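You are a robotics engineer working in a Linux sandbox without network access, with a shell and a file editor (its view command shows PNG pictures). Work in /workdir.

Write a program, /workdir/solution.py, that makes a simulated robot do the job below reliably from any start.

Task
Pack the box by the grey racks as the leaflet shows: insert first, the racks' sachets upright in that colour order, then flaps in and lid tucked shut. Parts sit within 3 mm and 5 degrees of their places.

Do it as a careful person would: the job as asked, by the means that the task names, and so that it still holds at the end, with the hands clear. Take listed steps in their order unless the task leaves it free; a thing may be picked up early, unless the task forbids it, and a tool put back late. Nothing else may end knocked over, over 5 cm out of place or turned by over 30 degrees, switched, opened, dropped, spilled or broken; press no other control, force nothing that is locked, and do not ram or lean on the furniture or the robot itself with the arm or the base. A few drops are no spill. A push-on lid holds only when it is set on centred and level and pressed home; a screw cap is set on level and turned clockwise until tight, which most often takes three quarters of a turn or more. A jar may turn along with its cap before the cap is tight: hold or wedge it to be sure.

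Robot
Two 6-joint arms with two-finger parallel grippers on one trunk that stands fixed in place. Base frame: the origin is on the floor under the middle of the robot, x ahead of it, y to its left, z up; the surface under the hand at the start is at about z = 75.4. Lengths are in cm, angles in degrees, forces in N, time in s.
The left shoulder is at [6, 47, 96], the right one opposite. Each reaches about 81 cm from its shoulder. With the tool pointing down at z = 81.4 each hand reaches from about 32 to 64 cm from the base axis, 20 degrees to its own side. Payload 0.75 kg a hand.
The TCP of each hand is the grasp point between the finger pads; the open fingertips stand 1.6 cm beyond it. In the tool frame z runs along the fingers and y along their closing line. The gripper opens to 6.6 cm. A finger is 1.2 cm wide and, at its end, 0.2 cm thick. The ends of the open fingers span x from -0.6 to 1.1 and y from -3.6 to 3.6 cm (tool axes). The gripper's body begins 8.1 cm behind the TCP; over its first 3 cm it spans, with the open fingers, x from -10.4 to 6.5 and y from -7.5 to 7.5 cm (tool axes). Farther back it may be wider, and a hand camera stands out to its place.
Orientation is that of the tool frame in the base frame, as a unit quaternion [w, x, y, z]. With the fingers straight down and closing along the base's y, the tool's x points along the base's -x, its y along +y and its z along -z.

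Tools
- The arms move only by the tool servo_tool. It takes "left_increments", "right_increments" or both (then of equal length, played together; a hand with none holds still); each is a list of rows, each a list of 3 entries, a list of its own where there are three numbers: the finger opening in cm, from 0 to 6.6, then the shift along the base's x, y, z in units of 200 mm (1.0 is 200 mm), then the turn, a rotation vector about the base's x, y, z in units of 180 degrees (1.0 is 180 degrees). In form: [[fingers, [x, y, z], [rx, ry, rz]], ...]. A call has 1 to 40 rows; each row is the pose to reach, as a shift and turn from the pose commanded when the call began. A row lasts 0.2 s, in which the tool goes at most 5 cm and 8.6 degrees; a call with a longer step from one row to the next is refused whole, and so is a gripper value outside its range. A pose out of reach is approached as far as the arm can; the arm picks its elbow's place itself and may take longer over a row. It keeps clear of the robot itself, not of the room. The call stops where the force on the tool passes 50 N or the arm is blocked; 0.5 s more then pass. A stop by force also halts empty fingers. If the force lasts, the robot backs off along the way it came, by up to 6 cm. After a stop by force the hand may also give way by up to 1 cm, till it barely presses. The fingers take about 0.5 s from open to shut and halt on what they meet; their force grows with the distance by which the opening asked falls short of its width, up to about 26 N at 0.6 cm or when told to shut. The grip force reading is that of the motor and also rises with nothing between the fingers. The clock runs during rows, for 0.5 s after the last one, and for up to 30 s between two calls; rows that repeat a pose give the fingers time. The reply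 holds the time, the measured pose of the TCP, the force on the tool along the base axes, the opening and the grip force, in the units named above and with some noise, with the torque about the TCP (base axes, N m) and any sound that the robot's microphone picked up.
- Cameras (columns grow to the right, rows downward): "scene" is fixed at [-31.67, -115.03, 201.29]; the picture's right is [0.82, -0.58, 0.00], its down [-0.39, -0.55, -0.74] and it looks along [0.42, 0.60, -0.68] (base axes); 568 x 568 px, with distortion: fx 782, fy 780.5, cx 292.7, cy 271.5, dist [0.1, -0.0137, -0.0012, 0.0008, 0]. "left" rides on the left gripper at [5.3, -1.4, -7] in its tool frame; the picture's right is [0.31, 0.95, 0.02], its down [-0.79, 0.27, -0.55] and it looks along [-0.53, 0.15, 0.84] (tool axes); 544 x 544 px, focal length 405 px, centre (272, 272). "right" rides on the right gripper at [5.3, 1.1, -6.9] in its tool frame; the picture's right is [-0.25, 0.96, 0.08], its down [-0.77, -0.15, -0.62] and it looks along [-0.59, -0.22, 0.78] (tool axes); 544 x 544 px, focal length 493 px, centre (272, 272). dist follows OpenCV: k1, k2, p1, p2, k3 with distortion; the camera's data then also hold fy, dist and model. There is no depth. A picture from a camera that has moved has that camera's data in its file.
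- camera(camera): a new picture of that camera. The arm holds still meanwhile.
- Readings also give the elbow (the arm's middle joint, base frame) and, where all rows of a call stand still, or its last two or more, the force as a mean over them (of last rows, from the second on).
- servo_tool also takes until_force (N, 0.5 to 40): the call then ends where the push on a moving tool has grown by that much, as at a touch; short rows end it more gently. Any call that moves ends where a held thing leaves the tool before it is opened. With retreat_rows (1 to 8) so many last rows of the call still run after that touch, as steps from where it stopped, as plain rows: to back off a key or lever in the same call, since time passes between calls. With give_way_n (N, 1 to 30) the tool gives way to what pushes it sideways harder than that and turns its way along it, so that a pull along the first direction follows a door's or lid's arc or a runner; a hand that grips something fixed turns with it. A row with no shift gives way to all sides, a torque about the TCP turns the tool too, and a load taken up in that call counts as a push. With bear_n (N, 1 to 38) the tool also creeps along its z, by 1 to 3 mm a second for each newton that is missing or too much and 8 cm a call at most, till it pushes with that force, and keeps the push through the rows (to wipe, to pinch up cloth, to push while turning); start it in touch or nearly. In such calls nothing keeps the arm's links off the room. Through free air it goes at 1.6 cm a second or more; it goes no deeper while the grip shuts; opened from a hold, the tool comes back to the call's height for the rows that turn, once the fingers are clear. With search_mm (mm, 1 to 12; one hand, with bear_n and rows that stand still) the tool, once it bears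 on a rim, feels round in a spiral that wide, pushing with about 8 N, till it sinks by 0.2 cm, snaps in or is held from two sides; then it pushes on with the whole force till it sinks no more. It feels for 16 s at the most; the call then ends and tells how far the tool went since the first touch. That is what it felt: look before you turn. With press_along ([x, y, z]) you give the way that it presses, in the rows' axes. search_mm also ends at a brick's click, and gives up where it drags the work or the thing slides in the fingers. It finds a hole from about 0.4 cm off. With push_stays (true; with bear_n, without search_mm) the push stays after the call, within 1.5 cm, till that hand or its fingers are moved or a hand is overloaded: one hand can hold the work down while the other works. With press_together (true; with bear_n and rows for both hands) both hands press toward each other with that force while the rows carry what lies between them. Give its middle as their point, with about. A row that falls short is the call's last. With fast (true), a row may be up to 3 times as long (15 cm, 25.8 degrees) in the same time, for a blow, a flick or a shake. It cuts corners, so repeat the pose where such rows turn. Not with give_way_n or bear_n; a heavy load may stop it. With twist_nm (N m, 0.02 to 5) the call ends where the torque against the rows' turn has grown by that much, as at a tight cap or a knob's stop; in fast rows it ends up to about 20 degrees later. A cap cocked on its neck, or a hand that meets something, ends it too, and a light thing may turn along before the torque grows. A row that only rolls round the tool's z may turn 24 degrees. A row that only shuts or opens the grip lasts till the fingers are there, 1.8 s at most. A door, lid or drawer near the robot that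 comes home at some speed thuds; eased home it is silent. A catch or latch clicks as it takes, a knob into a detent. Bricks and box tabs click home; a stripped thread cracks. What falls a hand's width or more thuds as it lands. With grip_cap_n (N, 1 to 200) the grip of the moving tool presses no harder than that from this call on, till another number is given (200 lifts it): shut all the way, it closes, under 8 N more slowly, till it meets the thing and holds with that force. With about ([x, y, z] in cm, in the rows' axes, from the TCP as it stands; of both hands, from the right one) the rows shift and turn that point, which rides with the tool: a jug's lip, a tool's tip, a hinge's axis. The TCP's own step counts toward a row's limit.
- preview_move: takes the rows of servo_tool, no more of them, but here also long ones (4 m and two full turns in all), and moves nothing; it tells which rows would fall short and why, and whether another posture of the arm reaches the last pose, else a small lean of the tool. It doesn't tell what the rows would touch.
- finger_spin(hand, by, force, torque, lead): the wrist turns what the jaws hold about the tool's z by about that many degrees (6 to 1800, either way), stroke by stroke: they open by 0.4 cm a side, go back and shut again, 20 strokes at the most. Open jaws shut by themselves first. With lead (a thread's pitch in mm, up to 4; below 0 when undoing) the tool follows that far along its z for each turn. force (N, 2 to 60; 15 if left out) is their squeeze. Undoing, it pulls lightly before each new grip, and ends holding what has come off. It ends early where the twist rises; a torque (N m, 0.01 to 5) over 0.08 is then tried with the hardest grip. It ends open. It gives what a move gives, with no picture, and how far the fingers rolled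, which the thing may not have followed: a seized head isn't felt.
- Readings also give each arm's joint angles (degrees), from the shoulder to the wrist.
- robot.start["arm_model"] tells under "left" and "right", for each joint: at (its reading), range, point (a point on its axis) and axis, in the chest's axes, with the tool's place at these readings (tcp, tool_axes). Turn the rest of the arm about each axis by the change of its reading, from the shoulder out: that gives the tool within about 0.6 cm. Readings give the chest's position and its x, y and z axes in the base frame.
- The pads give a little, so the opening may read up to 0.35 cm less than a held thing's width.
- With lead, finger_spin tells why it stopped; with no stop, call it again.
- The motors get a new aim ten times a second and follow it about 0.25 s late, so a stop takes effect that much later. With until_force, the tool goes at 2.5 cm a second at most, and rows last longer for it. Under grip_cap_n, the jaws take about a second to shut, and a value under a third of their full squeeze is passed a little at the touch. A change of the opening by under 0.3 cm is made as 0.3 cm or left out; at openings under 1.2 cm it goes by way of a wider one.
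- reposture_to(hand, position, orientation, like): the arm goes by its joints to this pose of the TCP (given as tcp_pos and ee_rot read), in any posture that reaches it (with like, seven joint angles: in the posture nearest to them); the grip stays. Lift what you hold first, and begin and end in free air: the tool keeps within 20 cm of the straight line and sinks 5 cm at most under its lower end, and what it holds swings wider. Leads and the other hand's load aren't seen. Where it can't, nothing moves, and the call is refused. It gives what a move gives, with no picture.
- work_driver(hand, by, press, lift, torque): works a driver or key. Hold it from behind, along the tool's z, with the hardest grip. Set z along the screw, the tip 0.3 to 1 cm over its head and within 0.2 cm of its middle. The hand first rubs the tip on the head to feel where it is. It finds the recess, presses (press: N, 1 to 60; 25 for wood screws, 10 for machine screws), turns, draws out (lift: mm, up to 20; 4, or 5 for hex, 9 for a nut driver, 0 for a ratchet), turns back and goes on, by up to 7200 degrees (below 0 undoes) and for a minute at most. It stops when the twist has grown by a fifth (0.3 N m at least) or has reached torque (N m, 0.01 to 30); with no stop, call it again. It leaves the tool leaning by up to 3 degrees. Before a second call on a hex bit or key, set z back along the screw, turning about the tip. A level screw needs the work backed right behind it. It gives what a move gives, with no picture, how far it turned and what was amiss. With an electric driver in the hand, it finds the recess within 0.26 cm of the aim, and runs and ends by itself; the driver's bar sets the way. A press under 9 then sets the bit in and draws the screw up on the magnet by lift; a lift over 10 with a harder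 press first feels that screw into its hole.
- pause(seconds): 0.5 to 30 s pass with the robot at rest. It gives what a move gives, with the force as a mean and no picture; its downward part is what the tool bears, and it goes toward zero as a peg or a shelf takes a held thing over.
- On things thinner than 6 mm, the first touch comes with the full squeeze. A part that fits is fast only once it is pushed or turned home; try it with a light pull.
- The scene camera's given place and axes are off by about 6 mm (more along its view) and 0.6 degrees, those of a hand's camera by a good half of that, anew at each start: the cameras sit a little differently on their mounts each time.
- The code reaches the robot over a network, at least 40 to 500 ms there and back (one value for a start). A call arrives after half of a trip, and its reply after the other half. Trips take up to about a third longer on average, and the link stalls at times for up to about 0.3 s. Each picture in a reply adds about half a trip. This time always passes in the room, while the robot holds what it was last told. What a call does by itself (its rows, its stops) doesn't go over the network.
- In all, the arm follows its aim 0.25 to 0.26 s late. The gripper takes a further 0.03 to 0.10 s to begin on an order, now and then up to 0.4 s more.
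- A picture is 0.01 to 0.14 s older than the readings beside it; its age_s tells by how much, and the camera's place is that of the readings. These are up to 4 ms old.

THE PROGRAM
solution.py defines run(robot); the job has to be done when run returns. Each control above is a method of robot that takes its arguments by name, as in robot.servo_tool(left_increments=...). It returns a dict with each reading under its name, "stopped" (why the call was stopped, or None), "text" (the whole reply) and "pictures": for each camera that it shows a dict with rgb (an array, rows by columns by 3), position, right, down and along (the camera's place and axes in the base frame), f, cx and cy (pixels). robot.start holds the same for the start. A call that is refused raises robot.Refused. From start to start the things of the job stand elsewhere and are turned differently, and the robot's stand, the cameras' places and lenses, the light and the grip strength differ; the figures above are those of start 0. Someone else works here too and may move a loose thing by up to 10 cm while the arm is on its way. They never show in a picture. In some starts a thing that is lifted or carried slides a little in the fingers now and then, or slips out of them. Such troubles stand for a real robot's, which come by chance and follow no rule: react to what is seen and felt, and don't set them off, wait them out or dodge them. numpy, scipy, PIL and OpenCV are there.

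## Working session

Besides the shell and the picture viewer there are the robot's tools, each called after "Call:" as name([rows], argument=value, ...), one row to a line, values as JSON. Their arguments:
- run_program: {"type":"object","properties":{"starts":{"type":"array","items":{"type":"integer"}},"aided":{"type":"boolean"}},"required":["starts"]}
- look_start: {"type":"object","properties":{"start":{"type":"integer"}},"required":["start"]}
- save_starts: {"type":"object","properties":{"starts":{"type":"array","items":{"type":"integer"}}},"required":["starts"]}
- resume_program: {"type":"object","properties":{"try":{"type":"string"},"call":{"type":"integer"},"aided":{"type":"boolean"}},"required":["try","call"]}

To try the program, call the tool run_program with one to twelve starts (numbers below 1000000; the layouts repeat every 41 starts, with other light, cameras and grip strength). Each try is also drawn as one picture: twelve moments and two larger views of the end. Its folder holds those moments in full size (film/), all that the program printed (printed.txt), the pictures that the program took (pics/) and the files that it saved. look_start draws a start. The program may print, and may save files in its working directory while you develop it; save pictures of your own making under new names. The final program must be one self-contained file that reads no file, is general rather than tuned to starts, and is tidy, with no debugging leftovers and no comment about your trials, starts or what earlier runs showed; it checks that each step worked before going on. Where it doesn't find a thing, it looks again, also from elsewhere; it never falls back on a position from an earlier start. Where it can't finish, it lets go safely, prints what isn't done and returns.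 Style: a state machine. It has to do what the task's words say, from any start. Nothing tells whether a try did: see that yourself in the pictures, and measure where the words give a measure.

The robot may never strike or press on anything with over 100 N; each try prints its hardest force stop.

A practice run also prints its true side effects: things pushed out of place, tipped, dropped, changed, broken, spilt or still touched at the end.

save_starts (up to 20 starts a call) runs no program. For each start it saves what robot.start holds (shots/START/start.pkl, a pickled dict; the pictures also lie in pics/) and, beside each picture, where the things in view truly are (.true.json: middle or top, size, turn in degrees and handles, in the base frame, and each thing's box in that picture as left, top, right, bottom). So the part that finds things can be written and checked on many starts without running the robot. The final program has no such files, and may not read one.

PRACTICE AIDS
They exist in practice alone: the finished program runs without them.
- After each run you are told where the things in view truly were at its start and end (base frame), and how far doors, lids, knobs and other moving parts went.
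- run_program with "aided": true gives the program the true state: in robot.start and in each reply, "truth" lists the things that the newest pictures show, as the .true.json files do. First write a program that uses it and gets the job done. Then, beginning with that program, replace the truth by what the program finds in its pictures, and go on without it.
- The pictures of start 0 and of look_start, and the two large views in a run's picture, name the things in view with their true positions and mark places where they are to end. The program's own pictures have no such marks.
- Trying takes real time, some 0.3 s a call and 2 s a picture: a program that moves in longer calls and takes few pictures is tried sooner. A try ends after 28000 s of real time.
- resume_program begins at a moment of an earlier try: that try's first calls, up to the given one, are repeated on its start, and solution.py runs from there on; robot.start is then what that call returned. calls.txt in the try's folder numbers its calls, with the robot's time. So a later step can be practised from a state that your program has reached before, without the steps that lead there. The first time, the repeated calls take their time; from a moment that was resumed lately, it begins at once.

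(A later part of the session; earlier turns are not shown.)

```bash
cd /workdir && cat src/70_job.py
```

```text
# ---------------------------------------------------------------- the job

GRIP_CAP = 9
SACHET_BITE, SACHET_HOVER, SACHET_CARRY = 1.35, 8.6, 10.3
SACHET_LEAN, RELEASE_OPENING = 2.4, 0.9
LID_ANGLES = np.r_[0:50, 50:130:2]


class Job:
    """The state machine. Each state is a method that gives the name of the next one."""

    def __init__(self, robot):
        self.rig = Rig(robot)
        self.world, self.scene = self.rig.world, Scene(self.rig)
        self.sachet = self.hand = self.grip = self.pitch = self.taken_at = self.left_at = None
        self.trim = dict.fromkeys(HANDS, 0.05)    # each hand's aim along the slots, learnt from where its sachets land
        self.visits = Counter()

    def insert_top(self):
        T = self.world.thing("insert")
        return pose((0, 0, wrap(yaw_of(T) + 25, 180) - 25), T[:3, 3] + (0, 0, RIB_TOP * self.world.scale))

    def seat(self, sachet):
        """The pose in which a sachet is to end: a hair toward the back, out of the tuck flap's way."""
        insert = self.scene.insert_in_box
        return self.scene.in_box(shift(0.015 + 0.4 * insert[0, 3], insert[1, 3]) @ box_seat(sachet.slot) @ rot_z(yaw_of(insert)))

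    def packed(self):
        return [sachet for sachet in self.scene.sachets if sachet.status == "packed"]

    def held(self):
        return self.world.hand(self.hand) @ self.grip

    def take_up(self, hand, T, outline):
        self.hand, self.taken_at = hand, self.world.hand(hand)
        self.grip = inv(self.taken_at) @ T
        self.scene.loads[hand] = placed(self.grip, outline)

    def let_go(self, opening):
        self.left_at = self.held()
        self.rig.grip(self.hand, opening)
        self.grip, self.scene.loads[self.hand] = None, np.zeros((0, 4))

    def free_hands(self):
        return HANDS if self.grip is None else (OTHER[self.hand],)

    def sight_box(self, picture):
        before, shape = self.scene.box, self.scene.spot("box", picture, 12)
        if not shape:
            raise Trouble("the box can't be seen")
        by, turn = gap(before, self.scene.box)
        if norm(by) > 2 or norm(turn) > 10:
            raise Trouble("the box has moved")
        return shape

    def survey(self):
        scene = self.scene = Scene(self.rig)
        self.rig.go_both({hand: [shift(27, SIDE[hand] * 21, 106) @ pointing(0, -8)] for hand in HANDS},
                         opening=6.6, grip_cap_n=GRIP_CAP)
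        left = scene.find_rack("left", (39, 21))
        right = scene.find_rack("right", left - (0, 43, 0))
        order = scene.read_leaflet()
        first = scene.find("box", HANDS[::-1], (left + right) / 2 + (7, 0, 0))
        for hand in (first, OTHER[first]):
            scene.locate("box", hand, 26, -SIDE[hand] * 10, -8)
            scene.locate("box", hand, 27, -SIDE[hand] * 65, 22)
            scene.park(hand)
        scene.find("insert", ["left"], left + (14, 0, 0))
        sachets = scene.find_sachets("left") + scene.find_sachets("right")
        for sachet, colour in zip(sachets, name_colours([sachet.hue for sachet in sachets], 2)):
            sachet.colour = colour
        if not all(same_colour(sachet.hue, HUES[sachet.colour]) for sachet in sachets):
            raise Trouble("the racks don't show two sachets of each colour")
        scene.sachets = sorted(sachets, key=lambda sachet: order.index(sachet.colour))
        for slot, sachet in enumerate(scene.sachets):
            sachet.slot = slot
        note(order, [s.colour[0] + s.hand[0] for s in scene.sachets])  #D
        return "place_box"

    def stages(self):
        """The moves that are still to be made: that of the insert, and those of the sachets."""
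        scene = self.scene
        insert = [("left", self.insert_top(), shift(z=RIB_TOP))] * ("insert" in scene.known)
        sachets = [(sachet.hand, scene.top_of(sachet), scaled(box_seat(sachet.slot), self.world.scale))
                   for sachet in scene.sachets if sachet.status != "packed"]
        return [moves for moves in (insert, sachets) if moves]

    def place_box(self):
        """Slide the box to where both hands reach it for the next stage of the work."""
        scene, planner = self.scene, Planner(self.scene)
        gain = 1 if "insert" in scene.known else planner.SLIDE_COST
        plan = planner.place_for(scene.box, self.stages(), self.free_hands(), gain)
        if not plan:
            return "next_step"
        hand, route = plan
        note('  plan', hand, route[-1][:2, 3], float(yaw_of(route[-1])))  #D

        def grip(box, above=0.0):
            return box_grip(box, self.world.scale, hand, planner.filled, above)

        before = scene.box
        scene.park(OTHER[hand])
        if norm(gap(before, scene.locate("box", hand))[0]) > 1:
            raise Trouble("the box has moved")
        scene.travel(hand, grip(scene.box, 6), opening=6.6)
        self.sight_box(scene.look(hand))
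        self.rig.move(hand, grip(scene.box, 4), opening=3)
        self.rig.settle(hand, grip(scene.box), (0.5, 0.35, 0.3))
        self.rig.grip(hand, 0, grip_cap_n=GRIP_CAP)
        self.rig.move(hand, *[moved(grip(T), (0, 0, 0.3)) for T in [scene.box] + route], speed=6)
        self.rig.move(hand, grip(route[-1]), speed=4)
        self.rig.grip(hand, 3)
        self.rig.move(hand, grip(route[-1], 6))
        self.world.put("box", route[-1], 1)
        if norm(gap(route[-1], scene.locate("box", hand))[0]) > 2:
            raise Trouble("the box didn't come along")
        scene.park(hand)
        return "next_step"

    def next_step(self):
        scene = self.scene
        if scene.insert_in_box is None:
            return "set_insert" if self.grip is not None else "take_insert" if "insert" in scene.known else "check_insert"
        self.sachet = next((sachet for sachet in scene.sachets if sachet.status != "packed"), None)
        if self.sachet:
            return {"racked": "take_sachet", "held": "aim_sachet", "lost": "check_sachet"}[self.sachet.status]
        return "check_flaps" if scene.lid == LID_OPEN else "check_lid"

    def take_insert(self):
        """Grip the insert across its five middle ribs, no deeper than lets the fingers open between them."""
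        scene, world, scale = self.scene, self.world, self.world.scale
        before = world.thing("insert")
        if norm(gap(before, scene.locate("insert", "left", 24, yaw_of(self.insert_top())))[0]) > 2:
            return "place_box"
        pitch, _ = Planner(scene).pitch_for("left", self.insert_top(), scene.in_box(shift(z=RIB_TOP)), scene.box)
        span = (4 * RIB_PITCH + 0.55) * scale
        bite = RIB_TOP - RIB_FLANK + finger_depth(0.52, pitch)
        scene.travel("left", tips_at(self.insert_top() @ shift(-2.5), 0, pitch, -2.5), opening=span + 0.35)
        if not world.measure("insert", scene.look("left"), INSERT, 0.65, (12, 8, 5, 3, 2)):
            raise Trouble("the insert isn't under the hand")
        top = self.insert_top() @ shift(0.25)
        self.rig.move("left", *[tips_at(top, 0, pitch, depth) for depth in (-3.7, -2.2)], speed=4.5, rest=0)
        self.rig.settle("left", tips_at(top, 0, pitch, -0.9), (0.25, 0.12, 0.3))
        self.rig.settle("left", tips_at(top, 0, pitch, bite), (0.3, 0.25, 0.12))
        width = self.rig.grip("left", 0, grip_cap_n=GRIP_CAP)
        note('  width', float(width), float(span), 'pitch', pitch)  #D
        if abs(width - span) > 0.4:
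            self.rig.grip("left", min(width + 0.3, 6.6))
            raise Trouble("the fingers missed the insert's ribs")
        self.take_up("left", self.insert_top() @ shift(z=-RIB_TOP * scale),
                     balls_at(lattice(np.linspace(-5, 5, 4), np.linspace(-6.8, 6.8, 5), 0)))
        scene.known.discard("insert")
        self.rig.lift("left", 10.5, speed=8)
        return "set_insert"

    def watch(self, hand, T, tool, headings=(82, 70, 58, 46, 35), pitches=(32, 22)):
        """Turn a hand's camera on the pose T from the box's side, clear of the other hand at the pose tool."""
        avoid = [block(shift(*ball[:3]), (0, 0, -8), (0, 0, 3), ball[3] + 1) for ball in placed(tool, BODY_BALLS)]
        views = [(distance, yaw_of(self.scene.box) - SIDE[hand] * heading, pitch)
                 for heading in headings for pitch in pitches for distance in (26, 30)]
        self.scene.face(hand, T[:3, 3], views, avoid)

    def set_insert(self):
        scene, world = self.scene, self.world

        def holding(height, back=0.0):
            return scene.in_box(shift(back, 0, height)) @ inv(self.grip)

        self.watch("right", scene.in_box(shift(z=7.5)), holding(7.5))
        self.sight_box(scene.look("right"))
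        scene.travel("left", holding(11))
        for height in (9.4, 7.7):
            self.rig.settle("left", holding(height), (0.3, 0.3, 0.4))
            box_seen = False
            for hand, doubt in (("left", spread(0.2, 0.15, 0.2, 1, 3, 1)), ("right", spread(0.15, 0.05, 0.15, 0.5, 1, 0.5))):
                picture = scene.look(hand)
                fit = fit_shape(picture, INSERT, world.view(picture, self.held()), doubt, (6, 4, 3, 2, 1.5))
                note('  held', hand, float(fit.support), fit.change); mark(picture, fit.pose, INSERT)  #D
                box_seen |= bool(scene.spot("box", picture.without(apply(fit.pose, INSERT.points))))
                if fit.support > 0.6:
                    self.grip = inv(world.hand("left")) @ world.unview(picture, fit.pose)
                elif hand == "left" and self.rig.arms[hand].squeezes:
                    return "return_insert"
                elif hand == "left":
                    raise Trouble("the insert isn't in the hand")
            compare(self, 'insert', self.held() @ shift(z=1.35))  #D
            if not box_seen:
                raise Trouble("the box isn't under the insert")
        self.rig.move("left", holding(8.8, 0.04), speed=6, rest=0)
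        self.rig.settle("left", holding(7.2, 0.04), (0.1, 0.08, 0.3))
        self.rig.move("left", holding(5.7, 0.04), holding(4), holding(2.2), speed=4.5, rest=0)
        miss, _ = gap(holding(2.2), world.hand("left"))
        if norm(miss) > 0.9 or norm(self.rig.settle("left", holding(0.6), (0.13, 0.3, 0.3))) > 0.9:
            self.rig.lift("left", 9, speed=6)
            return "return_insert"
        self.drop_insert()
        return "check_insert"

    def drop_insert(self):
        """Let the insert go, working the fingers until it no longer hangs on them by its ribs."""
        arm = self.rig.arms["left"]
        self.let_go(arm.width + 0.3)
        self.rig.lift("left", 1.2, speed=4.5, rest=0)
        for _ in range(5):
            if self.rig.grip("left", 6.6) > 6.45:
                break
            note('  WEDGED')  #D
            self.rig.grip("left", arm.width - 0.4)
        self.rig.lift("left", 8)

    def return_insert(self):
        """Set an insert that has turned in the fingers back on the table, to take it anew."""
        self.scene.park("right")
        self.scene.travel("left", moved(self.taken_at, (0, 0, 8)), speed=10)
        self.rig.go("left", moved(self.taken_at, (0, 0, 0.4)), speed=4)
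        self.drop_insert()
        return "seek_insert"

    def check_insert(self):
        scene, world = self.scene, self.world
        scene.shapes["box"] = OPEN_BOX
        scene.face("left", scene.in_box(shift(z=4))[:3, 3],
                   [(distance, yaw_of(scene.box), pitch) for pitch in (-15, -8, 0, 8, 16) for distance in (24, 21, 19)])
        picture = scene.look("left")
        world.loosen("box", 0.2)
        self.sight_box(picture)
        floor = world.view(picture, scene.in_box(shift(z=BOX_FLOOR)))
        fit = fit_shape(picture, RIBS, floor, spread(0.15, 0.15, 0.1, 0.5, 0.5, 1), (4, 3, 2, 1.2))
        note('  insert in box', float(fit.support), fit.change); mark(picture, fit.pose, RIBS)  #D
        compare(self, 'insert', world.unview(picture, fit.pose) @ shift(z=1.35))  #D
        if fit.support < 0.6:
            return "seek_insert"
        scene.insert_in_box = nudged(np.eye(4), fit.change * [1, 1, 0, 0, 0, 1])
        return "place_box"

    def seek_insert(self):
        self.scene.find("insert", ["left"], self.left_at[:3, 3])
        return "take_insert"

    def sight_sachet(self, sachet, views, spans, least):
        """Look at a sachet in its rack until it is about where it was expected."""
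        scene, hand = self.scene, sachet.hand
        for _ in range(3):
            top = scene.top_of(sachet)
            scene.face(hand, top[:3, 3] - (0, 0, 1), [(d, yaw_of(top) + heading, p) for d, heading, p in views])
            picture = scene.look(hand)
            expected = self.world.view(picture, top)
            T, quality = search_sachet(picture, sachet.hue, expected, spans)
            note('  sight', float(quality), difference(expected, T)); mark(picture, T)  #D
            if quality < least:
                break
            sachet.sighting = Sighting(hand, picture.joints, T)
            if (np.abs(difference(expected, T)[:2]) < 0.7 * np.array(spans[:2]) + 0.1).all():
                return
        scene.find_in_rack(sachet)
        raise Trouble(f"the {sachet.colour} sachet isn't where it was")

    def take_sachet(self):
        scene, world, sachet, hand = self.scene, self.world, self.sachet, self.sachet.hand
        self.pitch, _ = Planner(scene).pitch_for(hand, scene.top_of(sachet), self.seat(sachet), scene.box)
        if norm(gap(world.hand(OTHER[hand]), scene.box)[0][:2]) < 14:
            scene.park(OTHER[hand])
        slants = [(d, SIDE[hand] * heading, 8) for heading in (-55, -40, 55) for d in (22, 26)]
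        self.sight_sachet(sachet, slants, (2.4, 1.5, 0, 0, 0, 8), 0.3)
        edgewise = [(d, -SIDE[hand] * 15, pitch) for d in (17, 21, 25) for pitch in (5, 15)]
        self.sight_sachet(sachet, edgewise, (0, 0.9, 0, 0, 0, 4), 0.15)
        top = scene.top_of(sachet)
        scene.travel(hand, tips_at(top, 0, self.pitch, -2.5), opening=1.7)
        self.rig.move(hand, tips_at(top, 0, self.pitch, -0.6), speed=5, rest=0)
        self.pinch_sachet(hand, top)
        return self.draw_out(hand, top)

    def pinch_sachet(self, hand, top):
        """Pinch a sachet below its thin seal, going deeper if the fingers find no thickness."""
        for bite in (SACHET_BITE, SACHET_BITE + 0.5):
            self.rig.settle(hand, tips_at(top, 0, self.pitch, bite), (0.4, 0.25, 0.15))
            width = self.rig.grip(hand, 0, grip_cap_n=GRIP_CAP)
            note('  pitch', self.pitch, 'width', float(width))  #D
            if self.rig.arms[hand].squeezes and width < 0.7:
                return
            if self.rig.grip(hand, width + RELEASE_OPENING) < width + 0.4:
                self.rig.grip(hand, 2.5)
        raise Trouble(f"the fingers missed the {self.sachet.colour} sachet")

    def draw_out(self, hand, top):
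        self.sachet.status = "held"
        self.take_up(hand, top, balls_at(lattice(np.linspace(-4.7, 4.7, 5), 0, [0, -3, -6]), 0.2))
        self.grip[1, 3] = 0
        self.rig.lift(hand, 3, speed=5, rest=0)
< truncated lines 292-420 >
...age([x for x, _ in seen], weights=[weight for _, weight in seen]), across
        top_note(self, sachet, edge, border)  #D
        beside = across < -0.72
        if edge + border < 0.15 or (beside and edge < 0.15):
            return "seek_sachet"
        if not beside:
            self.trim[self.hand] -= 0.35 * np.clip(sachet.offset[0], -0.25, 0.25)
        if beside or (abs(sachet.offset[0]) > 0.16 + 0.03 * sachet.retaken and sachet.retaken < 3):
            return "retake_sachet"
        sachet.status = "packed"
        return "place_box"

    def retake_sachet(self):
        """Take a sachet that stands wrongly in the box by its top edge."""
        scene, sachet, hand = self.scene, self.sachet, self.hand
        sachet.retaken += 1
        top = self.seat(sachet) @ shift(*sachet.offset)
        self.pitch, _ = Planner(scene).pitch_for(hand, top, top, scene.box)
        scene.travel(hand, tips_at(top, 0, self.pitch, -5), opening=RELEASE_OPENING)
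        self.rig.move(hand, tips_at(top, 0, self.pitch, -2.6), speed=5)
        self.rig.settle(hand, tips_at(top, 0, self.pitch, -1.0), (0.3, 0.12, 0.3))
        self.pinch_sachet(hand, top)
        return self.draw_out(hand, top)

    def seek_sachet(self):
        if not self.scene.find_in_rack(self.sachet):
            raise Trouble(f"the {self.sachet.colour} sachet is neither in its slot nor in its rack")
        self.sachet.status = "racked"
        return "next_step"

    def push(self, hand, *poses, speed=2.5, touching=True, **how):
        """Move in touch with the box, going on where the robot takes a card that springs away for a lost load."""
        for _ in range(4):
            if not self.rig.go(hand, *poses, speed=speed, touching=touching, **how):
                tell(self, hand)  #D
                return
            here = self.world.hand(hand)
            poses = poses[np.argmin([norm(gap(here, T)[0]) for T in poses]):]
        raise Trouble(f"the {hand} hand can't get on")

    def flap_is_in(self, picture, side):
        """Whether a flap's outline shows inside the box. Less proof is asked once it has been folded again and again."""
        box = self.world.view(picture, self.scene.box)
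        support = max(edge_support(picture, Shape(flap_parts(side, angle)[0], step=0.2), box) for angle in range(25, 55, 3))
        note('  flaps', side, float(support))  #D
        return support > 0.71 - 0.1 * max(self.visits["fold_flaps", None] - 3, 0)

    def check_flaps(self):
        scene = self.scene
        scene.park("right")
        scene.locate("box", "left", 26, yaw_of(scene.box), 0)
        sachets(self)  #D
        if scene.shapes["box"] is OPEN_BOX:
            return "fold_flaps"
        picture = scene.look("left")
        doubtful = [side for side in SIDE.values() if not self.flap_is_in(picture, side)]
        if doubtful:
            scene.park("left")
            scene.locate("box", "right", 29, yaw_of(scene.box), 0)
            picture = scene.look("right")
            scene.park("right")
        return "lower_lid" if all(self.flap_is_in(picture, side) for side in doubtful) else "fold_flaps"

    def fold_flaps(self):
        """Fold one flap after the other, while the other hand keeps the box from sliding away."""
        scene, closing = self.scene, Closing(self.scene.box, self.world.scale)
        for hand, z in (("left", 5.9), ("right", 7.3)):
            self.rig.grip(hand, 0)
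            scene.travel(hand, closing.flap(hand, 10.3, 11), closing.flap(hand, 10.1, z))
        scene.shapes["box"] = BOX_AND_LID
        self.push("left", closing.flap("left", 7.9, 5.9), touching=False)
        for hand in ("right", "left"):
            self.push(hand, *closing.flap_sweep(hand))
        for hand in HANDS:
            self.push(hand, closing.flap(hand, 5.7, 9), closing.flap(hand, 9, 13), speed=6)
        return "check_flaps"

    def lower_lid(self):
        """Draw the lid forward while both flaps are held in, then crease its hinge."""
        scene, closing = self.scene, Closing(self.scene.box, self.world.scale)
        scene.travel("left", moved(closing.hook(127, y=12), (0, 0, 3)), opening=6.6)
        self.rig.grip("right", 0)
        scene.travel("right", closing.flap("right", 7.5, 11))
        self.push("right", *closing.flap_sweep("right")[1:])
        scene.shapes["box"], scene.lid = BOX_BODY, 70
        self.push("left", closing.hook(127), closing.hook(100), closing.hook(82, 6.5), closing.drawing(6.6, 27, 8.6), speed=6)
        for opening, lean, z in ((6.6, 27, 6.7), (5.8, 33, 6.7), (5, 36, 6.7), (4, 35, 6.6), (4, 35, 6.1)):
            self.push("left", closing.drawing(opening, lean, z), opening=opening)
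        self.push("right", closing.flap("right", 5.7, 7.5), closing.flap("right", 10, 8.5), closing.over_lid(11, 16),
                  closing.over_lid(4.5, 16), closing.over_lid(4.5, 12.3), speed=6)
        self.push("left", closing.drawing(4, 35, 7.3), closing.drawing(4, 35, 8, 10), speed=4)
        self.push("left", closing.drawing(4, 5, 14, 17), speed=16)
        self.push("right", closing.over_lid(4.5, 7.7), speed=4)
        self.push("right", closing.over_lid(4.5, 14), speed=6)
        scene.lid = 30
        return "check_lid"

    def sight_lid(self, heading, pitch):
        """For each of LID_ANGLES, how well one view bears out the lid, and a tuck flap that sticks out from it."""
        scene = self.scene
        views = [(distance, yaw_of(scene.box) + heading - less, pitch) for less in (0, 15, 30) for distance in (26, 23, 30)]
        scene.face("right", scene.in_box(shift(-1, 0, 7))[:3, 3], views)
        picture = scene.look("right")
        self.world.loosen("box", 0.4)
        self.sight_box(picture)
        box = self.world.view(picture, scene.box)
        return [(edge_support(picture, Shape(lid_parts(angle, TUCK_OPEN)[0][:3]), box),
                 max(edge_support(picture, Shape(lid_parts(angle, bend)[0][3:]), box) for bend in range(31, 44, 3)))
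                for angle in LID_ANGLES]

    def check_lid(self):
        self.scene.park("left")
        support, out = np.mean([self.sight_lid(30, 15), self.sight_lid(75, 30)], axis=0).T
        best = np.argmax(support + 0.5 * np.maximum(out, 0.55))
        note('  lid', LID_ANGLES[best], float(support[best]), 'out', float(out[best])); truly(self); sachets(self)  #D
        if support[best] < 0.55:
            raise Trouble("the lid can't be made out")
        lid = self.scene.lid = LID_ANGLES[best]
        if lid > 12 or out[best] > 0.62:
            return "lower_lid" if lid > 50 else "tuck_lid"
        return "press_lid" if lid > 1 or not self.visits["press_lid", None] else "finish"

    def finger_ends(self, box):
        """Where the right hand's near and far fingers end, in the nominal lengths and the axes of this box."""
        ends = lattice(0.76, self.rig.arms["right"].width * np.array([0.5, -0.5]), 1.6)
        return apply(inv(box) @ self.world.hand("right"), ends) / self.world.scale

    def sight_held_lid(self):
        """The box's pose and the lid's angle as the right hand sees them from close by, the lid against its fingers."""
        scene, world, picture = self.scene, self.world, self.scene.look("right")
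        (near, far), fits = self.finger_ends(scene.box), []
        for x in np.arange(-2, 1.6, 0.25):
            radius, _, height = far - LID_HINGE - (x, 0, 0)
            lid = shift(x) @ lid_pose(np.degrees(np.arctan2(height, -radius)))
            beyond, _, below = -apply(inv(lid), near) - (LID_LENGTH, 0, 0)
            shape = lid_shape(np.clip(np.degrees(np.arctan2(below, beyond)), TUCK_OPEN, 110))
            expected = world.view(picture, scene.in_box(lid))
            fits.append(fit_shape(picture, shape, expected, spread(0.3, 0.5, 0.15, 1, 1, 2), (12, 8, 5, 3, 2)))
        fit = max(fits, key=lambda fit: fit.support - 0.1 * abs(fit.change[0]))
        lid = world.unview(picture, fit.pose)
        box = pose((0, 0, yaw_of(lid)), lid[:3, 3]) @ shift(*-LID_HINGE * world.scale)
        note('  UNDER', np.array([f.support for f in fits]), float(fit.support), difference(scene.box, box)[[0, 2, 5]], 'near', self.finger_ends(box)[0], 'angle', float(turn_of(inv(box) @ lid)[1]), 'W', self.rig.arms["right"].width); mark(picture, fit.pose, lid_shape(100)); truly(self)  #D
        return box, turn_of(inv(box) @ lid)[1]

    def tuck_lid(self):
        """With a backstop behind the box, bend the tuck flap by its edge, then lead it in by its face."""
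        scene, world, closing = self.scene, self.world, Closing(self.scene.box, self.world.scale)
        yaw = Planner(scene).backstop_yaw(scene.box)
        wide = TUCK_OPENING + 1
        scene.travel("right", closing.astride(-7, 15, 6, wide, aside=4), opening=wide)
        self.rig.grip("left", 0)
        scene.travel("left", closing.backstop(yaw, 2, 6, 5))
        self.rig.move("left", closing.backstop(yaw, 1.8, 0, 1.5), speed=8)
        self.rig.settle("left", closing.backstop(yaw, 1.6), (0.6, 0.4, 0.25))
        self.push("left", closing.backstop(yaw, -0.7))
        self.push("right", *[closing.astride(-8.9, z, 6, wide) for z in (11, 8.4)], speed=5, touching=False)
        (box, angle), stop = self.sight_held_lid(), world.hand("left")
        self.bend_flap(box, angle)
        self.push("left", stop)
        astride = Closing(self.lead_in(box), world.scale).astride
        opening = self.rig.arms["right"].opening
        self.push("right", astride(-5.4, 6.9, 2, opening), astride(-5.6, 6.8, -4, opening))
        self.push("right", *[astride(x, z, 6, opening) for x, z in ((-5.6, 9.5), (-8.3, 10.5), (-8.3, 15))], speed=4)
        self.push("left", closing.backstop(yaw, 1.5), closing.backstop(yaw, 2, 10, 5), speed=6)
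        return "check_lid"

    def bend_flap(self, box, angle):
        """Catch the tuck flap's edge from below with the near finger, lower at each try, and bend the flap down."""
        astride = Closing(box, self.world.scale).astride
        edge = LID_HINGE[2] + np.sin(np.radians([angle, angle - 42])) @ (LID_LENGTH, TUCK_LENGTH)
        z = max(min(7.85, edge - 0.35) - 0.15 * (self.visits["tuck_lid", None] - 1), 7)
        self.rig.grip("right", TUCK_OPENING)
        self.rig.settle("right", astride(-6.8, z, min(12.5 * (8.58 - z), 15)), (0.4, 0.25, 0.2))
        tell(self, 'right')  #D
        self.push("right", astride(-6.2, z, min(12.5 * (8.58 - z), 15)), astride(-5.6, 7.7, 13), astride(-5, 7.7, 13), touching=False)

    def lead_in(self, box):
        """Steer the bent flap between wall and sachets; the grip makes the fine steps. Gives the box's last pose."""
        arm, x, z, angle, aim = self.rig.arms["right"], -np.inf, 0, 90, TUCK_AIM
        for _ in range(22):
            astride, miss, lowered_from = Closing(box, self.world.scale).astride, x - aim, 90
            opening = arm.opening + np.copysign(max(1.4 * abs(miss), 0.31), miss)
            if z > 7.85 and miss > -0.3:
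                self.push("right", astride(min(x, aim + 0.4), 7.45, 6, arm.width), touching=False)
            elif abs(opening - TUCK_OPENING) > 0.75:
                self.push("right", *[astride(aim + 0.1, 7.7, 12)] * bool(miss < -0.3), astride(aim, 7.4, 7),
                          touching=False, opening=TUCK_OPENING)
            elif abs(miss) > 0.115:
                self.rig.grip("right", opening)
            else:
                lowered_from, lower = angle, 7.35 if z > 7.6 else 7 if z > 7.25 else 6.7
                self.push("right", astride(aim - 0.05, lower, 6, arm.width), touching=False)
            box, angle = self.sight_held_lid()
            x, _, z = self.finger_ends(box)[0]
            if angle < 8.4:
                break
            if lowered_from - 0.5 < angle < 11.5:    # the flap's edge stands on the rim
                aim = min(aim + 0.06, TUCK_AIM + 0.15)
        return box

    def press_lid(self):
        closing = Closing(self.scene.box, self.world.scale)
        self.scene.travel("right", closing.astride(-4.1, 11, 0, 2), opening=2)
        self.push("right", closing.astride(-4.1, 8.5, 0, 2), closing.astride(-4.1, 5.8, 0, 2))
        self.push("right", closing.astride(-4.1, 11, 0, 2), speed=6)
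        return "check_lid"

    def finish(self):
        for hand in HANDS:
            self.scene.park(hand)
        print("The box is packed and shut.")
        return "done"

    def raise_hands(self):
        for hand, arm in self.rig.arms.items():
            if hand in self.free_hands() and arm.squeezes:
                self.rig.grip(hand, min(arm.width + 1.5, 6.6))
            here = self.world.hand(hand)
            self.rig.go(hand, moved(here, (0, 0, max(self.world.table + 16 - here[2, 3], 0))), speed=6)

    def recover(self):
        """Get the hands clear, and find out what they still hold and where the box stands."""
        scene = self.scene
        if not scene.sachets:
            return "survey"
        if self.grip is not None and not self.rig.arms[self.hand].squeezes:
            self.let_go(self.rig.arms[self.hand].width)
            if self.sachet:
                self.sachet.status = "lost"
        self.raise_hands()
        hand = max(self.free_hands(), key=lambda hand: SIDE[hand] * scene.box[1, 3])
        scene.park(OTHER[hand])
        self.world.loosen("box", 0.3)
        scene.locate("box", hand)
        scene.park(hand)
        return "place_box" if scene.shapes["box"] in (EMPTY_BOX, OPEN_BOX) else "next_step"

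    def put_back(self):
        if self.grip is not None:
            self.scene.park(OTHER[self.hand])
            self.scene.travel(self.hand, moved(self.taken_at, (0, 0, 8)), speed=10)
            self.rig.go(self.hand, moved(self.taken_at, (0, 0, 0.3)), speed=4)
            self.let_go(min(self.rig.arms[self.hand].width + 0.7, 6.6))

    def give_up(self):
        scene = self.scene
        for step in (self.put_back, self.raise_hands):
            try:
                step()
            except (Trouble, self.rig.robot.Refused) as trouble:
                print(f"{step.__name__}: {trouble}")
        undone = ["the insert isn't in the box"] * (scene.insert_in_box is None)
        undone += [f"{10 - len(self.packed())} of 10 sachets aren't packed"] * (len(self.packed()) < 10)
        print("Not done:", "; ".join(undone + ["the lid isn't tucked shut"]) + ".")
        return "done"

    def run(self, state="survey"):
        while state != "done":
            snapshot(self, state)  #D
            self.visits[state, self.sachet] += 1
            if state != "next_step" and self.visits[state, self.sachet] > (12 if state.startswith(("check", "aim")) else 6):
                state = "give_up"
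            try:
                state = getattr(self, state)()
            except (Trouble, self.rig.robot.Refused) as trouble:
                print(f"{state}: {trouble}")
                note('TROUBLE', trouble)  #D
                state = "recover"
        snapshot(self, state)  #D


def run(robot):
    Job(robot).run()
```

```bash
cd /workdir && sed -n 286,424p src/70_job.py
```

```text
    def draw_out(self, hand, top):
        self.sachet.status = "held"
        self.take_up(hand, top, balls_at(lattice(np.linspace(-4.7, 4.7, 5), 0, [0, -3, -6]), 0.2))
        self.grip[1, 3] = 0
        self.rig.lift(hand, 3, speed=5, rest=0)
        self.rig.lift(hand, self.seat(self.sachet)[2, 3] + SACHET_CARRY - self.held()[2, 3], speed=12, rest=0)
        return "aim_sachet"

    def box_in(self, picture):
        """The box's pose as this one picture shows it."""
        shape, doubt = self.sight_box(picture), spread(0.1, 0.1, 0.08, 0.25, 0.25, 0.3)
        return fit_shape(picture, shape, self.world.view(picture, self.scene.box), doubt, (3, 2, 1.2)).pose

    def sight_held(self, cov):
        """See with the other hand where the sachet hangs over the box, given the doubt about that. Gives the fit."""
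        scene, world, hue, picture = self.scene, self.world, self.sachet.hue, self.rig.look(OTHER[self.hand])
        T, quality = search_sachet(picture, hue, world.view(picture, self.held()), (2, 0, 1.2, 0, 12, 0))
        if quality < 0.15:
            raise Trouble(f"the {self.sachet.colour} sachet can't be seen in the hand")
        before = scene.box
        over_box = inv(before) @ self.held()
        expected = self.box_in(scene.past_other_hand(picture).without(apply(T, SACHET_BODY))) @ scaled(over_box, 1 / world.scale)
        slip = difference(expected, T) * [1, 0, 1, 0, 1, 0]
        cov = cov + spread(*difference(before, scene.box)) + spread(*slip) * (norm(slip / [1, 1, 1, 9, 9, 9]) > 0.8)
        fit = fit_sachet(picture, hue, expected, cov + spread(0.03, 0.03, 0.03, 0.2, 0.2, 0.2), T)
        note('  held', float(quality), float(fit.support), fit.change); mark(picture, fit.pose, SACHET)  #D
        self.grip = inv(world.hand(self.hand)) @ scene.box @ nudged(over_box, fit.change)
        hang(self)  #D
        return fit

    def lean(self):
        """A sachet is set down leaning on the rib away from the others, as it would else topple farther."""
        return -SACHET_LEAN if self.sachet.slot == 9 else SACHET_LEAN

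    def holding(self, height):
        """The tool pose that holds the sachet this far above its seat."""
        tall = SACHET_HEIGHT * self.world.scale
        foot = self.seat(self.sachet) @ shift(self.trim[self.hand], 0, height - tall) @ rot_x(self.lean())
        return self.rig.arms[self.hand].within_reach(foot @ shift(z=tall) @ inv(self.grip), foot[:3, 3], 0.45)

    def aim_sachet(self):
        """Measure the sachet over its slot from two sides, and anew if it hung far from where it was thought."""
        hand, other, before = self.hand, OTHER[self.hand], self.grip
        middle = self.seat(self.sachet) @ shift(z=SACHET_HOVER - 5.5)
        self.watch(other, middle, self.holding(SACHET_HOVER), (48, 55, 40, 62), (27, 35))
        picture = self.scene.look(other)
        self.sight_box(picture.without(apply(self.world.view(picture, self.held()), SACHET_BODY)))
        self.scene.travel(hand, self.holding(SACHET_CARRY), speed=12)
        self.rig.settle(hand, self.holding(SACHET_HOVER), (0.6, 0.6, 0.5))
        about_pinch = np.eye(6)
        about_pinch[1, 3] = -np.radians(SACHET_BITE)
        first = self.sight_held(about_pinch @ spread(0.4, 0.2, 0.3, 5, 3, 5) @ about_pinch.T)
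        self.watch(other, middle, self.holding(SACHET_HOVER))
        second = self.sight_held(first.cov)
        sure = min(first.support, second.support) > 0.65 and norm(second.change[3:]) < 3
        if (sure and norm(gap(before, self.grip)[0]) < 0.8) or self.visits["aim_sachet", self.sachet] % 3 == 0:
            return "set_sachet"
        return "aim_sachet"

    def set_sachet(self):
        """Lower the sachet into its slot as far as the fingers have room."""
        hand = self.hand
        self.rig.move(hand, self.holding(SACHET_HOVER - 1.8), self.holding(4.6), speed=5, rest=0)
        self.rig.settle(hand, self.holding(3.1), (0.25, 0.12, 0.3))
        hang(self)  #D
        side = 1 if self.sachet.slot < 5 else -1
        overlap = self.rim_overlap(self.holding(0), side)
        lift = 0.05 + min(2 * overlap, 0.25)
        goal = moved(self.holding(lift), -side * np.clip(overlap - 0.125, 0, 0.3) * self.scene.box[:3, 1])
        if overlap: note('  overlap', float(overlap))  #D
        miss = self.rig.settle(hand, goal, (0.09, 0.15, 0.22), hop=1.5 - lift)
        trace(self, 'low')  #D
        if norm(miss) > 0.7:
            self.rig.lift(hand, SACHET_HOVER, speed=6)
            return "aim_sachet"
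        return "release_sachet"

    def rim_overlap(self, tool, side):
        """How far an opened finger would stand beyond the rim of the box's side wall, with the tool at this pose."""
        _, ys, zs = apply(inv(self.scene.box) @ tool, (FINGER_BACK + (0, 0.25, 0)) * (1, side, 1)).T / self.world.scale
        return max(np.interp(BOX_Z, zs, side * ys) - (BOX_Y - 0.12), 0)

    def release_sachet(self):
        """Let go, then shut the fingers just above the seat: they take the sachet again if it hasn't sunk in."""
        hand, grip = self.hand, self.grip
        self.let_go(RELEASE_OPENING)
        self.sachet.status = "lost"
        lowest = apply(self.world.hand(hand), FINGERTIPS + lattice([-0.85, 0.85], 0, 0))[:, 2].min()
        self.rig.lift(hand, self.seat(self.sachet)[2, 3] + 1.3 - lowest, speed=6, rest=0)
        self.rig.grip(hand, 0)
        trace(self, 'test')  #D
        if self.rig.arms[hand].squeezes:
            return self.draw_out(hand, self.world.hand(hand) @ grip)
        self.rig.lift(hand, 4, opening=1.8, rest=0)
        return "check_sachet"

    def look_into_box(self, headings, pitches):
        """A close picture of the sachets' tops, and the box's pose in it."""
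        scene = self.scene
        views = [(distance, yaw_of(scene.box) - SIDE[self.hand] * heading, pitch)
                 for heading in headings for pitch in pitches for distance in (18, 21)]
        scene.face(self.hand, self.seat(self.sachet)[:3, 3], views)
        picture = scene.look(self.hand)
        return picture, self.box_in(picture)

    def sight_ribs(self, picture, box):
        """Follow the insert, which has a little play in the box."""
        scene = self.scene
        bodies = [apply(box @ box_seat(slot), SACHET_BODY) for slot in range(self.sachet.slot + 1)]
        fit = fit_shape(picture.without(*bodies), RIBS, box @ scene.insert_in_box @ shift(z=BOX_FLOOR),
                        spread(0.08, 0.12, 0.02, 0.1, 0.1, 0.5), (4, 3, 2, 1.2))
        note('  ribs', float(fit.support), fit.count, fit.change)  #D
        if fit.support > 0.7:
            scene.insert_in_box = nudged(scene.insert_in_box, fit.change * [1, 1, 0, 0, 0, 1])

    def check_sachet(self):
        """Measure from above and from the side where the sachet's top edge has come to rest."""
        scene, sachet = self.scene, self.sachet
        self.world.loosen("box", 0.25 if sachet.slot in (0, 9) else 0.1)
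        picture, box = self.look_into_box([0], range(-15, 50, 10))
        self.sight_ribs(picture, box)
        seat = scaled(inv(scene.box) @ self.seat(sachet), 1 / self.world.scale)
        across, edge = top_edge(picture, sachet.hue, box @ seat)
        mark(picture, box @ seat @ shift(y=across), _TOP)  #D
        views = [self.look_into_box((90, 72, 55), range(0, 45, 10))]
        picture = scene.look(OTHER[self.hand])
        with suppress(Trouble):
            views.append((picture, self.box_in(picture)))
        views = [(picture, sachet.hue, box @ seat @ shift(y=across)) for picture, box in views]
        border = max(search_sachet(*view, (0, 0, 0.2, 0, 0, 0))[1] for view in views)
        shifts = [side_edges(*view) for view in views]
        note('  ENDS', (shifts + [None])[:2], 'B', np.array([search_sachet(*view, (0, 0, 0.2, 0, 0, 0))[1] for view in views]))  #D
        seen = [(x, weight) for x, weight in zip([0] + shifts, (0.3, 1, 3)) if x is not None]
        sachet.offset = np.average([x for x, _ in seen], weights=[weight for _, weight in seen]), across
        top_note(self, sachet, edge, border)  #D
        beside = across < -0.72
        if edge + border < 0.15 or (beside and edge < 0.15):
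            return "seek_sachet"
```

```bash
cd /workdir && cat dev/judge.py; cat src/60_scene.py
```

```text
import sys,glob,pickle,re,numpy as np
from collections import Counter
np.set_printoptions(precision=2,suppress=True,linewidth=200)
X=[]
for d in sorted(glob.glob('/workdir/runs/'+sys.argv[1]+'*')):
    try: L=pickle.load(open(d+'/log.pkl','rb'))
    except Exception: print(d,'no log');continue
    rs=[r['truth'] for _,_,r in L if r.get('truth')][::-1]
    N=open(d+'/notes.txt').read();S=Counter(re.findall(r'== (\w+)',N))
    extra={k:v for k,v in S.items() if v>{'take_sachet':10,'aim_sachet':13,'set_sachet':10,'release_sachet':99,'check_sachet':99,'place_box':3,'check_flaps':2,'check_lid':3}.get(k,1) or k.split('_')[0] in('retake','seek','recover','give','return')}
    extra.update({k:N.count(k) for k in ('WEDGED','RELIFT','BENT','TIGHT','STOPPED','DEVERR') if k in N})
    s=''
    if rs:
        last=lambda n:next((t for r in rs for t in r if t['name']==n),{})
        r=next((r for r in rs if sum(t['name'].endswith('sachet') for t in r)==10 and any(t['name']=='variety box' for t in r)),rs[0]);b=next(t for t in r if t['name']=='variety box');k=b['size'][0]/14
        ss=[t for t in r if t['name'].endswith('sachet')]
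        P=np.array([t['centre'] for t in ss])-b['centre'];a=np.radians(b['yaw']+90)
        P=P@np.array([[np.cos(a),-np.sin(a),0],[np.sin(a),np.cos(a),0],[0,0,1]]);o=np.argsort(-P[:,1]);P=P[o];P[:,1]-=(4.5-np.arange(len(P)))*1.268*k
        order=''.join(ss[i]['name'][0] for i in o);X+=list(P[np.abs(P).max(1)<.6])
        ang=[last('variety box '+n).get('now',np.nan) for n in('left dust flap','right dust flap','lid','tuck flap')]
        ok=order=='oollaabbgg' and np.linalg.norm(P,axis=1).max()<0.33 and max(ang[:3])<3 and ang[3]<14
        s='%s max x %.2f y %.2f r %.2f ang %s'%('OK ' if ok else 'BAD',P[np.abs(P[:,0]).argmax(),0],P[np.abs(P[:,1]).argmax(),1],np.linalg.norm(P,axis=1).max(),np.round(ang).astype(int))
    print(d.split('start')[1],s,' '.join('%s:%d'%kv for kv in extra.items()))
if X: X=np.array(X);print('mean',X.mean(0),'std',X.std(0))


# ---------------------------------------------------------------- the scene

@dataclass
class Sighting:
    """A pose as a camera saw it, so that it gains from all that is learnt of the arm later."""
    hand: str
    joints: np.ndarray
    seen: np.ndarray


@dataclass(eq=False)
class Sachet:
    hand: str
    hue: float
    sighting: Sighting
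    rack_slot: int
    colour: str = None
    slot: int = None
    status: str = "racked"        # then "held" and "packed", or "lost"
    offset: tuple = (0.0, 0.0)    # of its top edge from where it belongs, along and across the slot
    retaken: int = 0


OCTAHEDRON = 1.25 * np.vstack([np.eye(3), -np.eye(3)])


class Scene:
    """Knows where everything is, looks at it and takes the hands safely past it."""

    def __init__(self, rig):
        self.rig, self.world = rig, rig.world
        self.racks, self.sachets, self.known = {}, [], set()
        self.leaflet = self.insert_in_box = None
        self.loads = {hand: np.zeros((0, 4)) for hand in HANDS}
        self.shapes = {"box": EMPTY_BOX, "insert": INSERT}
        self.lid = LID_OPEN

    @property
    def box(self):
        return self.world.thing("box")

    def in_box(self, T):
        return self.box @ scaled(T, self.world.scale)

    def where(self, sighting, height=0.0):
        """A sighting as an upright pose at this nominal height."""
        T = self.world.unview(sighting, sighting.seen)
        return pose((0, 0, yaw_of(T)), (*T[:2, 3], self.world.table + height * self.world.scale))

    def top_of(self, sachet):
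        return self.where(sachet.sighting, RACK_FLOOR + SACHET_HEIGHT)

    def leaflet_foot(self):
        """The leaflet's pose and its own scale, which follows from its standing on the table."""
        eye, T = self.world.camera(self.leaflet)[:3, 3], self.world.unview(self.leaflet, self.leaflet.seen)
        stretch = (eye[2] - self.world.table) / (eye[2] - T[2, 3])
        return pose((0, 0, yaw_of(T)), eye + stretch * (T[:3, 3] - eye)), stretch * self.world.scale

    # -- what is in the way

    def leaflet_block(self):
        foot, scale = self.leaflet_foot()
        return block(foot @ rot_y(LEAFLET_LEAN), (0, -LEAFLET_Y * scale, 0), (4, LEAFLET_Y * scale, LEAFLET_TOP * scale))

    def part_blocks(self, headroom=0.0):
        """The racks and the parts that stand outside the box, with room above them for the fingers if wanted."""
        blocks = [block(self.where(rack), (-4, -7.8, 0), (4, 7.8, 3)) for rack in self.racks.values()]
        half = 1.3 if headroom else 0.3
        blocks += [block(self.top_of(sachet), (-4.7, -half, -6), (4.7, half, headroom))
                   for sachet in self.sachets if sachet.status == "racked"]
        if "insert" in self.known:
            blocks.append(block(self.world.thing("insert"), (-5, -6.8, 0), (5, 6.8, 2.8 + headroom)))
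        return blocks

    def hand_blocks(self, hand):
        return [block(shift(*ball[:3]), (0, 0, 0), (0, 0, 0), ball[3] + 1)
                for ball in placed(self.world.hand(hand), self.balls(hand))]

    def obstacles(self, hand):
        scale, table = self.world.scale, block(shift(z=self.world.table), (0, -90, -9), (90, 90, 0))
        blocks = self.part_blocks() + self.hand_blocks(OTHER[hand]) + [table]
        if self.leaflet:
            blocks.append(self.leaflet_block())
        if "box" in self.known:
            blocks += [block(self.box, scale * np.array([-5.3, -8.2, 0]), scale * np.array([5.3, 8.2, 8.8])),
                       lid_block(self.box, scale, self.lid)]
        else:
            blocks.append(block(shift(z=self.world.table), (28, -20, 0), (70, 25, 18)))
        return blocks

    def balls(self, hand):
        return np.vstack([hand_balls(self.rig.arms[hand].width), self.loads[hand]])

    def travel(self, hand, goal, *then, **how):
        """Take a hand to the goal by the clearest of several ways, then straight through further poses."""
        self.rig.bend_wrist(hand)
        here, arm, balls, blocks = self.world.hand(hand), self.rig.arms[hand], self.balls(hand), self.obstacles(hand)
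        pitch = -np.degrees(np.arcsin((here[2, 0] + goal[2, 0]) / 2))
        yaw = np.mean([wrap(yaw_of(T) + 50 * SIDE[hand]) for T in (here, goal)]) - 50 * SIDE[hand]
        middle = shift(*(here[:3, 3] + goal[:3, 3]) / 2) @ pointing(yaw, pitch)
        routes = [[middle, goal]]
        for rise, back in itertools.product((0, 4, 9, 15), (0, 6, 12)):
            top = max(here[2, 3], goal[2, 3]) + rise
            routes.append([moved(T, (x, 0, top - T[2, 3])) for T, x in ((here, 0), (middle, -back), (goal, 0))] + [goal])

        def cost(route):
            way = along([here] + route)
            room = clearance(np.array([placed(T, balls) for T in way]), blocks)
            return lack(room, 1.6).sum() + 0.03 * len(way) + 10 * lack(min(map(arm.slack_in_reach, way)), 0.7)

        for route in sorted(routes, key=cost)[:4]:
            swept = np.vstack([placed(T, balls) for T in along([here] + route)])
            clear = cost(route) < 50 and clearance(swept, self.hand_blocks(OTHER[hand])) > -1.5
            if clear and self.rig.path(hand, route, 16) is not None:
                if cost(route) > 3: note('  TIGHT travel', hand, float(cost(route)))  #D
                return self.rig.move(hand, *route, *then, **how)
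        raise Trouble(f"the {hand} hand finds no way")

    def park(self, hand):
        y = self.where(self.racks[hand])[1, 3] + SIDE[hand] * 8
        self.travel(hand, shift(25, y, 104) @ pointing(0, 0), opening=None if len(self.loads[hand]) else 6.6)

    # -- looking

    def aimed(self, hand, target, distance, heading, pitch):
        """The tool pose whose camera sees the target between the fingers, along this heading."""
        mount, midline = self.rig.arms[hand].mount, lattice(0.9, 0, np.arange(1.6, -3, -0.1))
        eye, (_, down, ahead) = mount[:3, 3], apply(inv(mount), midline).T
        ray = unit(midline[np.argmax(down > -0.13 * ahead)] - eye)
        x, y, _ = apply(pointing(0, pitch), ray)
        turn = pointing(heading - np.degrees(np.arctan2(y, x)), pitch)
        return shift(*target - apply(turn, eye + distance * ray)) @ turn

    def face(self, hand, target, views, avoid=()):
        """Take the first of the views (distance, heading, pitch) that has room and is within reach."""
        blocks, arm = self.obstacles(hand) + list(avoid), self.rig.arms[hand]
        poses = [self.aimed(hand, target, *view) for view in views]
        costs = [lack(clearance(placed(T, hand_balls(6.6)), blocks), 2) + lack(arm.slack_in_reach(T), 2) + 0.02 * i
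                 for i, T in enumerate(poses)]
        for i in np.argsort(costs):
            joints = self.world.joints_for(hand, poses[i], arm.joints) if costs[i] < 2.5 else None
            if joints is not None and abs(joints[Arm.WRIST_BEND]) > 14:
                return self.travel(hand, poses[i], opening=6.6)
        raise Trouble(f"the {hand} hand has no room for a view")

    def look(self, hand):
        return self.past_other_hand(self.rig.look(hand))

    def past_other_hand(self, picture):
        other = OTHER[picture.hand]
        balls = placed(inv(self.world.camera(picture)) @ self.world.hand(other), hand_balls(self.rig.arms[other].width))
        return picture.without(*(ball[:3] + ball[3] * OCTAHEDRON for ball in balls if ball[2] > 2 * ball[3]))

    def spot(self, name, picture, reach=0.0, turn=40):
        """Learn a thing's place from a picture, searching within reach if it has moved. Gives the shape that fits."""
        world, shape = self.world, self.shapes[name]
        if name == "box" and name in self.known:
            if world.measure(name, picture, shape, 0.74 if reach else 0.6):
                return shape
            if self.lid == LID_OPEN and world.measure(name, picture, BARE_BOX, 0.74):
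                return BARE_BOX
        if not reach:
            return None
        fit, quality = search_shape(picture, shape, world.view(picture, world.thing(name)),
                                    (reach, reach, 0, 0, 0, turn), PAST_INSERT if name == "insert" else None)
        note('  search', name, float(quality))  #D
        if quality < 0.66:
            return None
        if name not in self.known or not world.measure(name, picture, shape, fit.support - 0.06, (3, 2, 1.2), fit.pose):
            world.put(name, world.unview(picture, fit.pose), 3)
            if name in self.known and not world.measure(name, picture, shape, 0.66, (3, 2, 1.2), fit.pose):
                return None
        return shape

    def locate(self, name, hand, distance=27, heading=0, pitch=-5):
        """Look at the box or the insert until it is where it was expected, in the middle of the picture."""
        height, misses = 7 if name == "box" else 1.5, 0
        for _ in range(6):
            before = self.world.thing(name)
            aside = [(0, 0), (0, 0), (0, 8), (0, -8), (-8, 0), (8, 0)][misses]
            views = itertools.product(distance + 7 * bool(misses) + np.array([0, 4, -3, 8]),
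                                      heading - SIDE[hand] * np.array([0, 25, 50]), pitch + np.array([0, 10, 20, 30]))
            self.face(hand, before[:3, 3] + (*aside, height), views)
            if not self.spot(name, self.look(hand), 12):
                misses += 1
            elif norm(gap(before, self.world.thing(name))[0]) < 2.5 and not misses:
                return self.world.thing(name)
            else:
                misses = 0
        raise Trouble(f"the {name} can't be seen")

    def find_rack(self, hand, guess, slots=range(5)):
        """Look round a guess for a rack with sachets in these slots, until it is seen whole between the fingers."""
        for x, y in ((0, 0), (0, 9), (0, -9), (8, 0), (-7, 0), (7, 10), (7, -10)):
            place, spans = np.array([guess[0] + x, guess[1] + y, self.world.table]), (15, 12, 0, 0, 0, 45)
            self.travel(hand, shift(*place + (-12, 0, 31)) @ pointing(0, -8), opening=6.6)
            for looks in range(4):
                picture = self.look(hand)
                if "box" in self.known:
                    picture.cover(apply(self.world.view(picture, self.box), BARE_BOX.points))
                seen, quality = search_rack(picture, self.world.view(picture, shift(*place)), spans, slots)
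                before, place = place, self.where(Sighting(hand, picture.joints, seen))[:3, 3]
                note('  rack', hand, float(quality), place)  #D
                if quality < 0.55 or norm(place[:2] - guess[:2]) > 22:
                    break
                if looks and quality > 0.68 and norm(place - before) < 1.6:
                    self.racks[hand] = Sighting(hand, picture.joints, seen)
                    return place
                spans = (6, 7, 0, 0, 0, 45)
                self.face(hand, place + (0, 0, 4), itertools.product((34, 38), (0, -SIDE[hand] * 20), (-8, 4, 16)))
        raise Trouble(f"the {hand} rack can't be found")

    def find(self, name, hands, guess):
        """Search for the box or the insert round a guess until two pictures agree."""
        world, turn = self.world, 180 if name == "box" else 90
        for aside, hand in itertools.product(((0, 0), (-6, 0), (6, 0), (0, 8), (0, -8)), hands):
            world.put(name, shift(*guess + (*aside, 0)), 3)
            self.park(OTHER[hand])
            for distance in (36, 30, 33):
                before = world.thing(name)
                views = itertools.product((distance, distance + 5), (0, -SIDE[hand] * 30), (-5, 8, 20))
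                self.face(hand, before[:3, 3] + (0, 0, 5 if name == "box" else 1), views)
                if not self.spot(name, self.look(hand), 12, turn):
                    break
                by, turned = gap(before, world.thing(name))
                if distance != 36 and norm(by) < 2 and abs(wrap(turned[2], 2 * turn)) < 8:
                    self.known.add(name)
                    return hand
        raise Trouble(f"the {name} can't be found")

    def rack_views(self, hand, slots=range(5)):
        """The sachets that one view of a rack after the other shows, at a slant so that their faces are seen."""
        for heading, pitch in ((55, 5), (70, 12), (40, 15)):
            rack = self.where(self.racks[hand])
            views = itertools.product((29, 33), yaw_of(rack) + SIDE[hand] * heading * np.array([-1, -0.7, 1]), [pitch])
            self.face(hand, rack[:3, 3] + (0, 0, 4), views)
            picture, found = self.look(hand), []
            seen, quality = search_rack(picture, self.world.view(picture, rack), (1.8, 1.2, 0, 0, 0, 5), slots)
            note('  rack', hand, float(quality), difference(self.world.view(picture, rack), seen))  #D
            if quality < 0.5:
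                continue
            self.racks[hand] = Sighting(hand, picture.joints, seen)
            for slot, out in enumerate((0.5, 0, 0, 0, -0.5)):
                seat, spans = seen @ rack_seat(slot) @ shift(y=out), (2.7, 1.1 + abs(out), 0, 0, 0, 8)
                T, quality = max((search_sachet(picture, hue, seat, spans) for hue in HUES.values()), key=lambda m: m[1])
                hue, _ = hue_at(picture, apply(T, SACHET_BORDER))
                note('  sachet', hand, slot, float(quality), float(hue)); mark(picture, T)  #D
                if quality > 0.25:
                    found.append(Sachet(hand, hue, Sighting(hand, picture.joints, T), slot))
            yield found

    def find_sachets(self, hand):
        for found in self.rack_views(hand):
            if len(found) == 5:
                return found
        raise Trouble(f"the {hand} rack doesn't show five sachets")

    def find_in_rack(self, wanted):
        """Look over a rack anew, in case it or its sachets have moved. Tells whether the wanted sachet is in it."""
        hand = wanted.hand
        sachets = [s for s in self.sachets if s.hand == hand and s.status == "racked" and s is not wanted] + [wanted]
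        slots = [sachet.rack_slot for sachet in sachets]
        with suppress(Trouble):
            self.find_rack(hand, self.where(self.racks[hand])[:3, 3], slots)
        for found in self.rack_views(hand, slots):
            for sachet in sachets:
                alike = [seen for seen in found if same_colour(seen.hue, sachet.hue)]
                if alike:
                    seen = min(alike, key=lambda seen: abs(seen.rack_slot - sachet.rack_slot))
                    found.remove(seen)
                    sachet.sighting, sachet.rack_slot = seen.sighting, seen.rack_slot
            if alike:
                return True
        return False

    def view_leaflet(self, foot, point, heading, pitch):
        views = [(distance, heading, pitch) for distance in (38, 34, 42)]
        self.face("right", apply(foot, on_leaflet(point * [0.8, 1] - [0, 5])), views)
        return self.look("right")

    def read_leaflet(self):
        """The colour order, from the icons in the corners of the leaflet's steps 3 to 7."""
        icons = np.array([[(1 - step % 4) * LEAFLET_CELL + 1.15, LEAFLET_ROWS[step // 4] - 1] for step in range(2, 7)])
        window, world = lattice(np.arange(-0.9, 1, 0.07), np.arange(-0.9, 1, 0.07), 0)[:, :2], self.world
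        guess = shift(*self.where(self.racks["right"])[:3, 3] + (10, -10, 0))
        for aside, heading, pitch in ((0, 0, 35), (5, -10, 40), (-5, 10, 30), (0, -20, 35), (10, 0, 42), (-10, 0, 28)):
            picture, hues = self.view_leaflet(guess @ shift(y=aside), icons.mean(0), heading, pitch), {}
            fit, quality = search_shape(picture, LEAFLET, world.view(picture, guess), (7, 12, 3, 0, 0, 12), PAST_LEAFLET)
            note('  leaflet', float(quality)); mark(picture, fit.pose, LEAFLET)  #D
            if quality < 0.62:
                continue
            self.leaflet = Sighting("right", picture.joints, fit.pose)
            for looks_left in (3, 2, 1, 0):
                for i, icon in enumerate(icons):
                    points = apply(fit.pose, on_leaflet(icon + window))
                    if fit.support > 0.62 and picture.shows(picture.project(points)).all():
                        hues.setdefault(i, icon_hue(picture, points))
                hidden = [icon for i, icon in enumerate(icons) if i not in hues]
                if not hidden or not looks_left:
                    break
                picture = self.view_leaflet(self.leaflet_foot()[0], hidden[0], heading, pitch)
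                expected = world.view(picture, world.unview(self.leaflet, self.leaflet.seen))
                fit, _ = search_shape(picture, LEAFLET, expected, (0, 3, 3, 0, 0, 0), tries=3)
                note('  leaflet again', float(fit.support)); mark(picture, fit.pose, LEAFLET)  #D
            if not hidden:
                hues = [hues[i] for i in range(5)]
                order = name_colours(hues, 1)
                note('  icons', np.array(hues))  #D
                if all(same_colour(hue, HUES[name]) for hue, name in zip(hues, order)):
                    return order
        raise Trouble("the leaflet can't be read")
```

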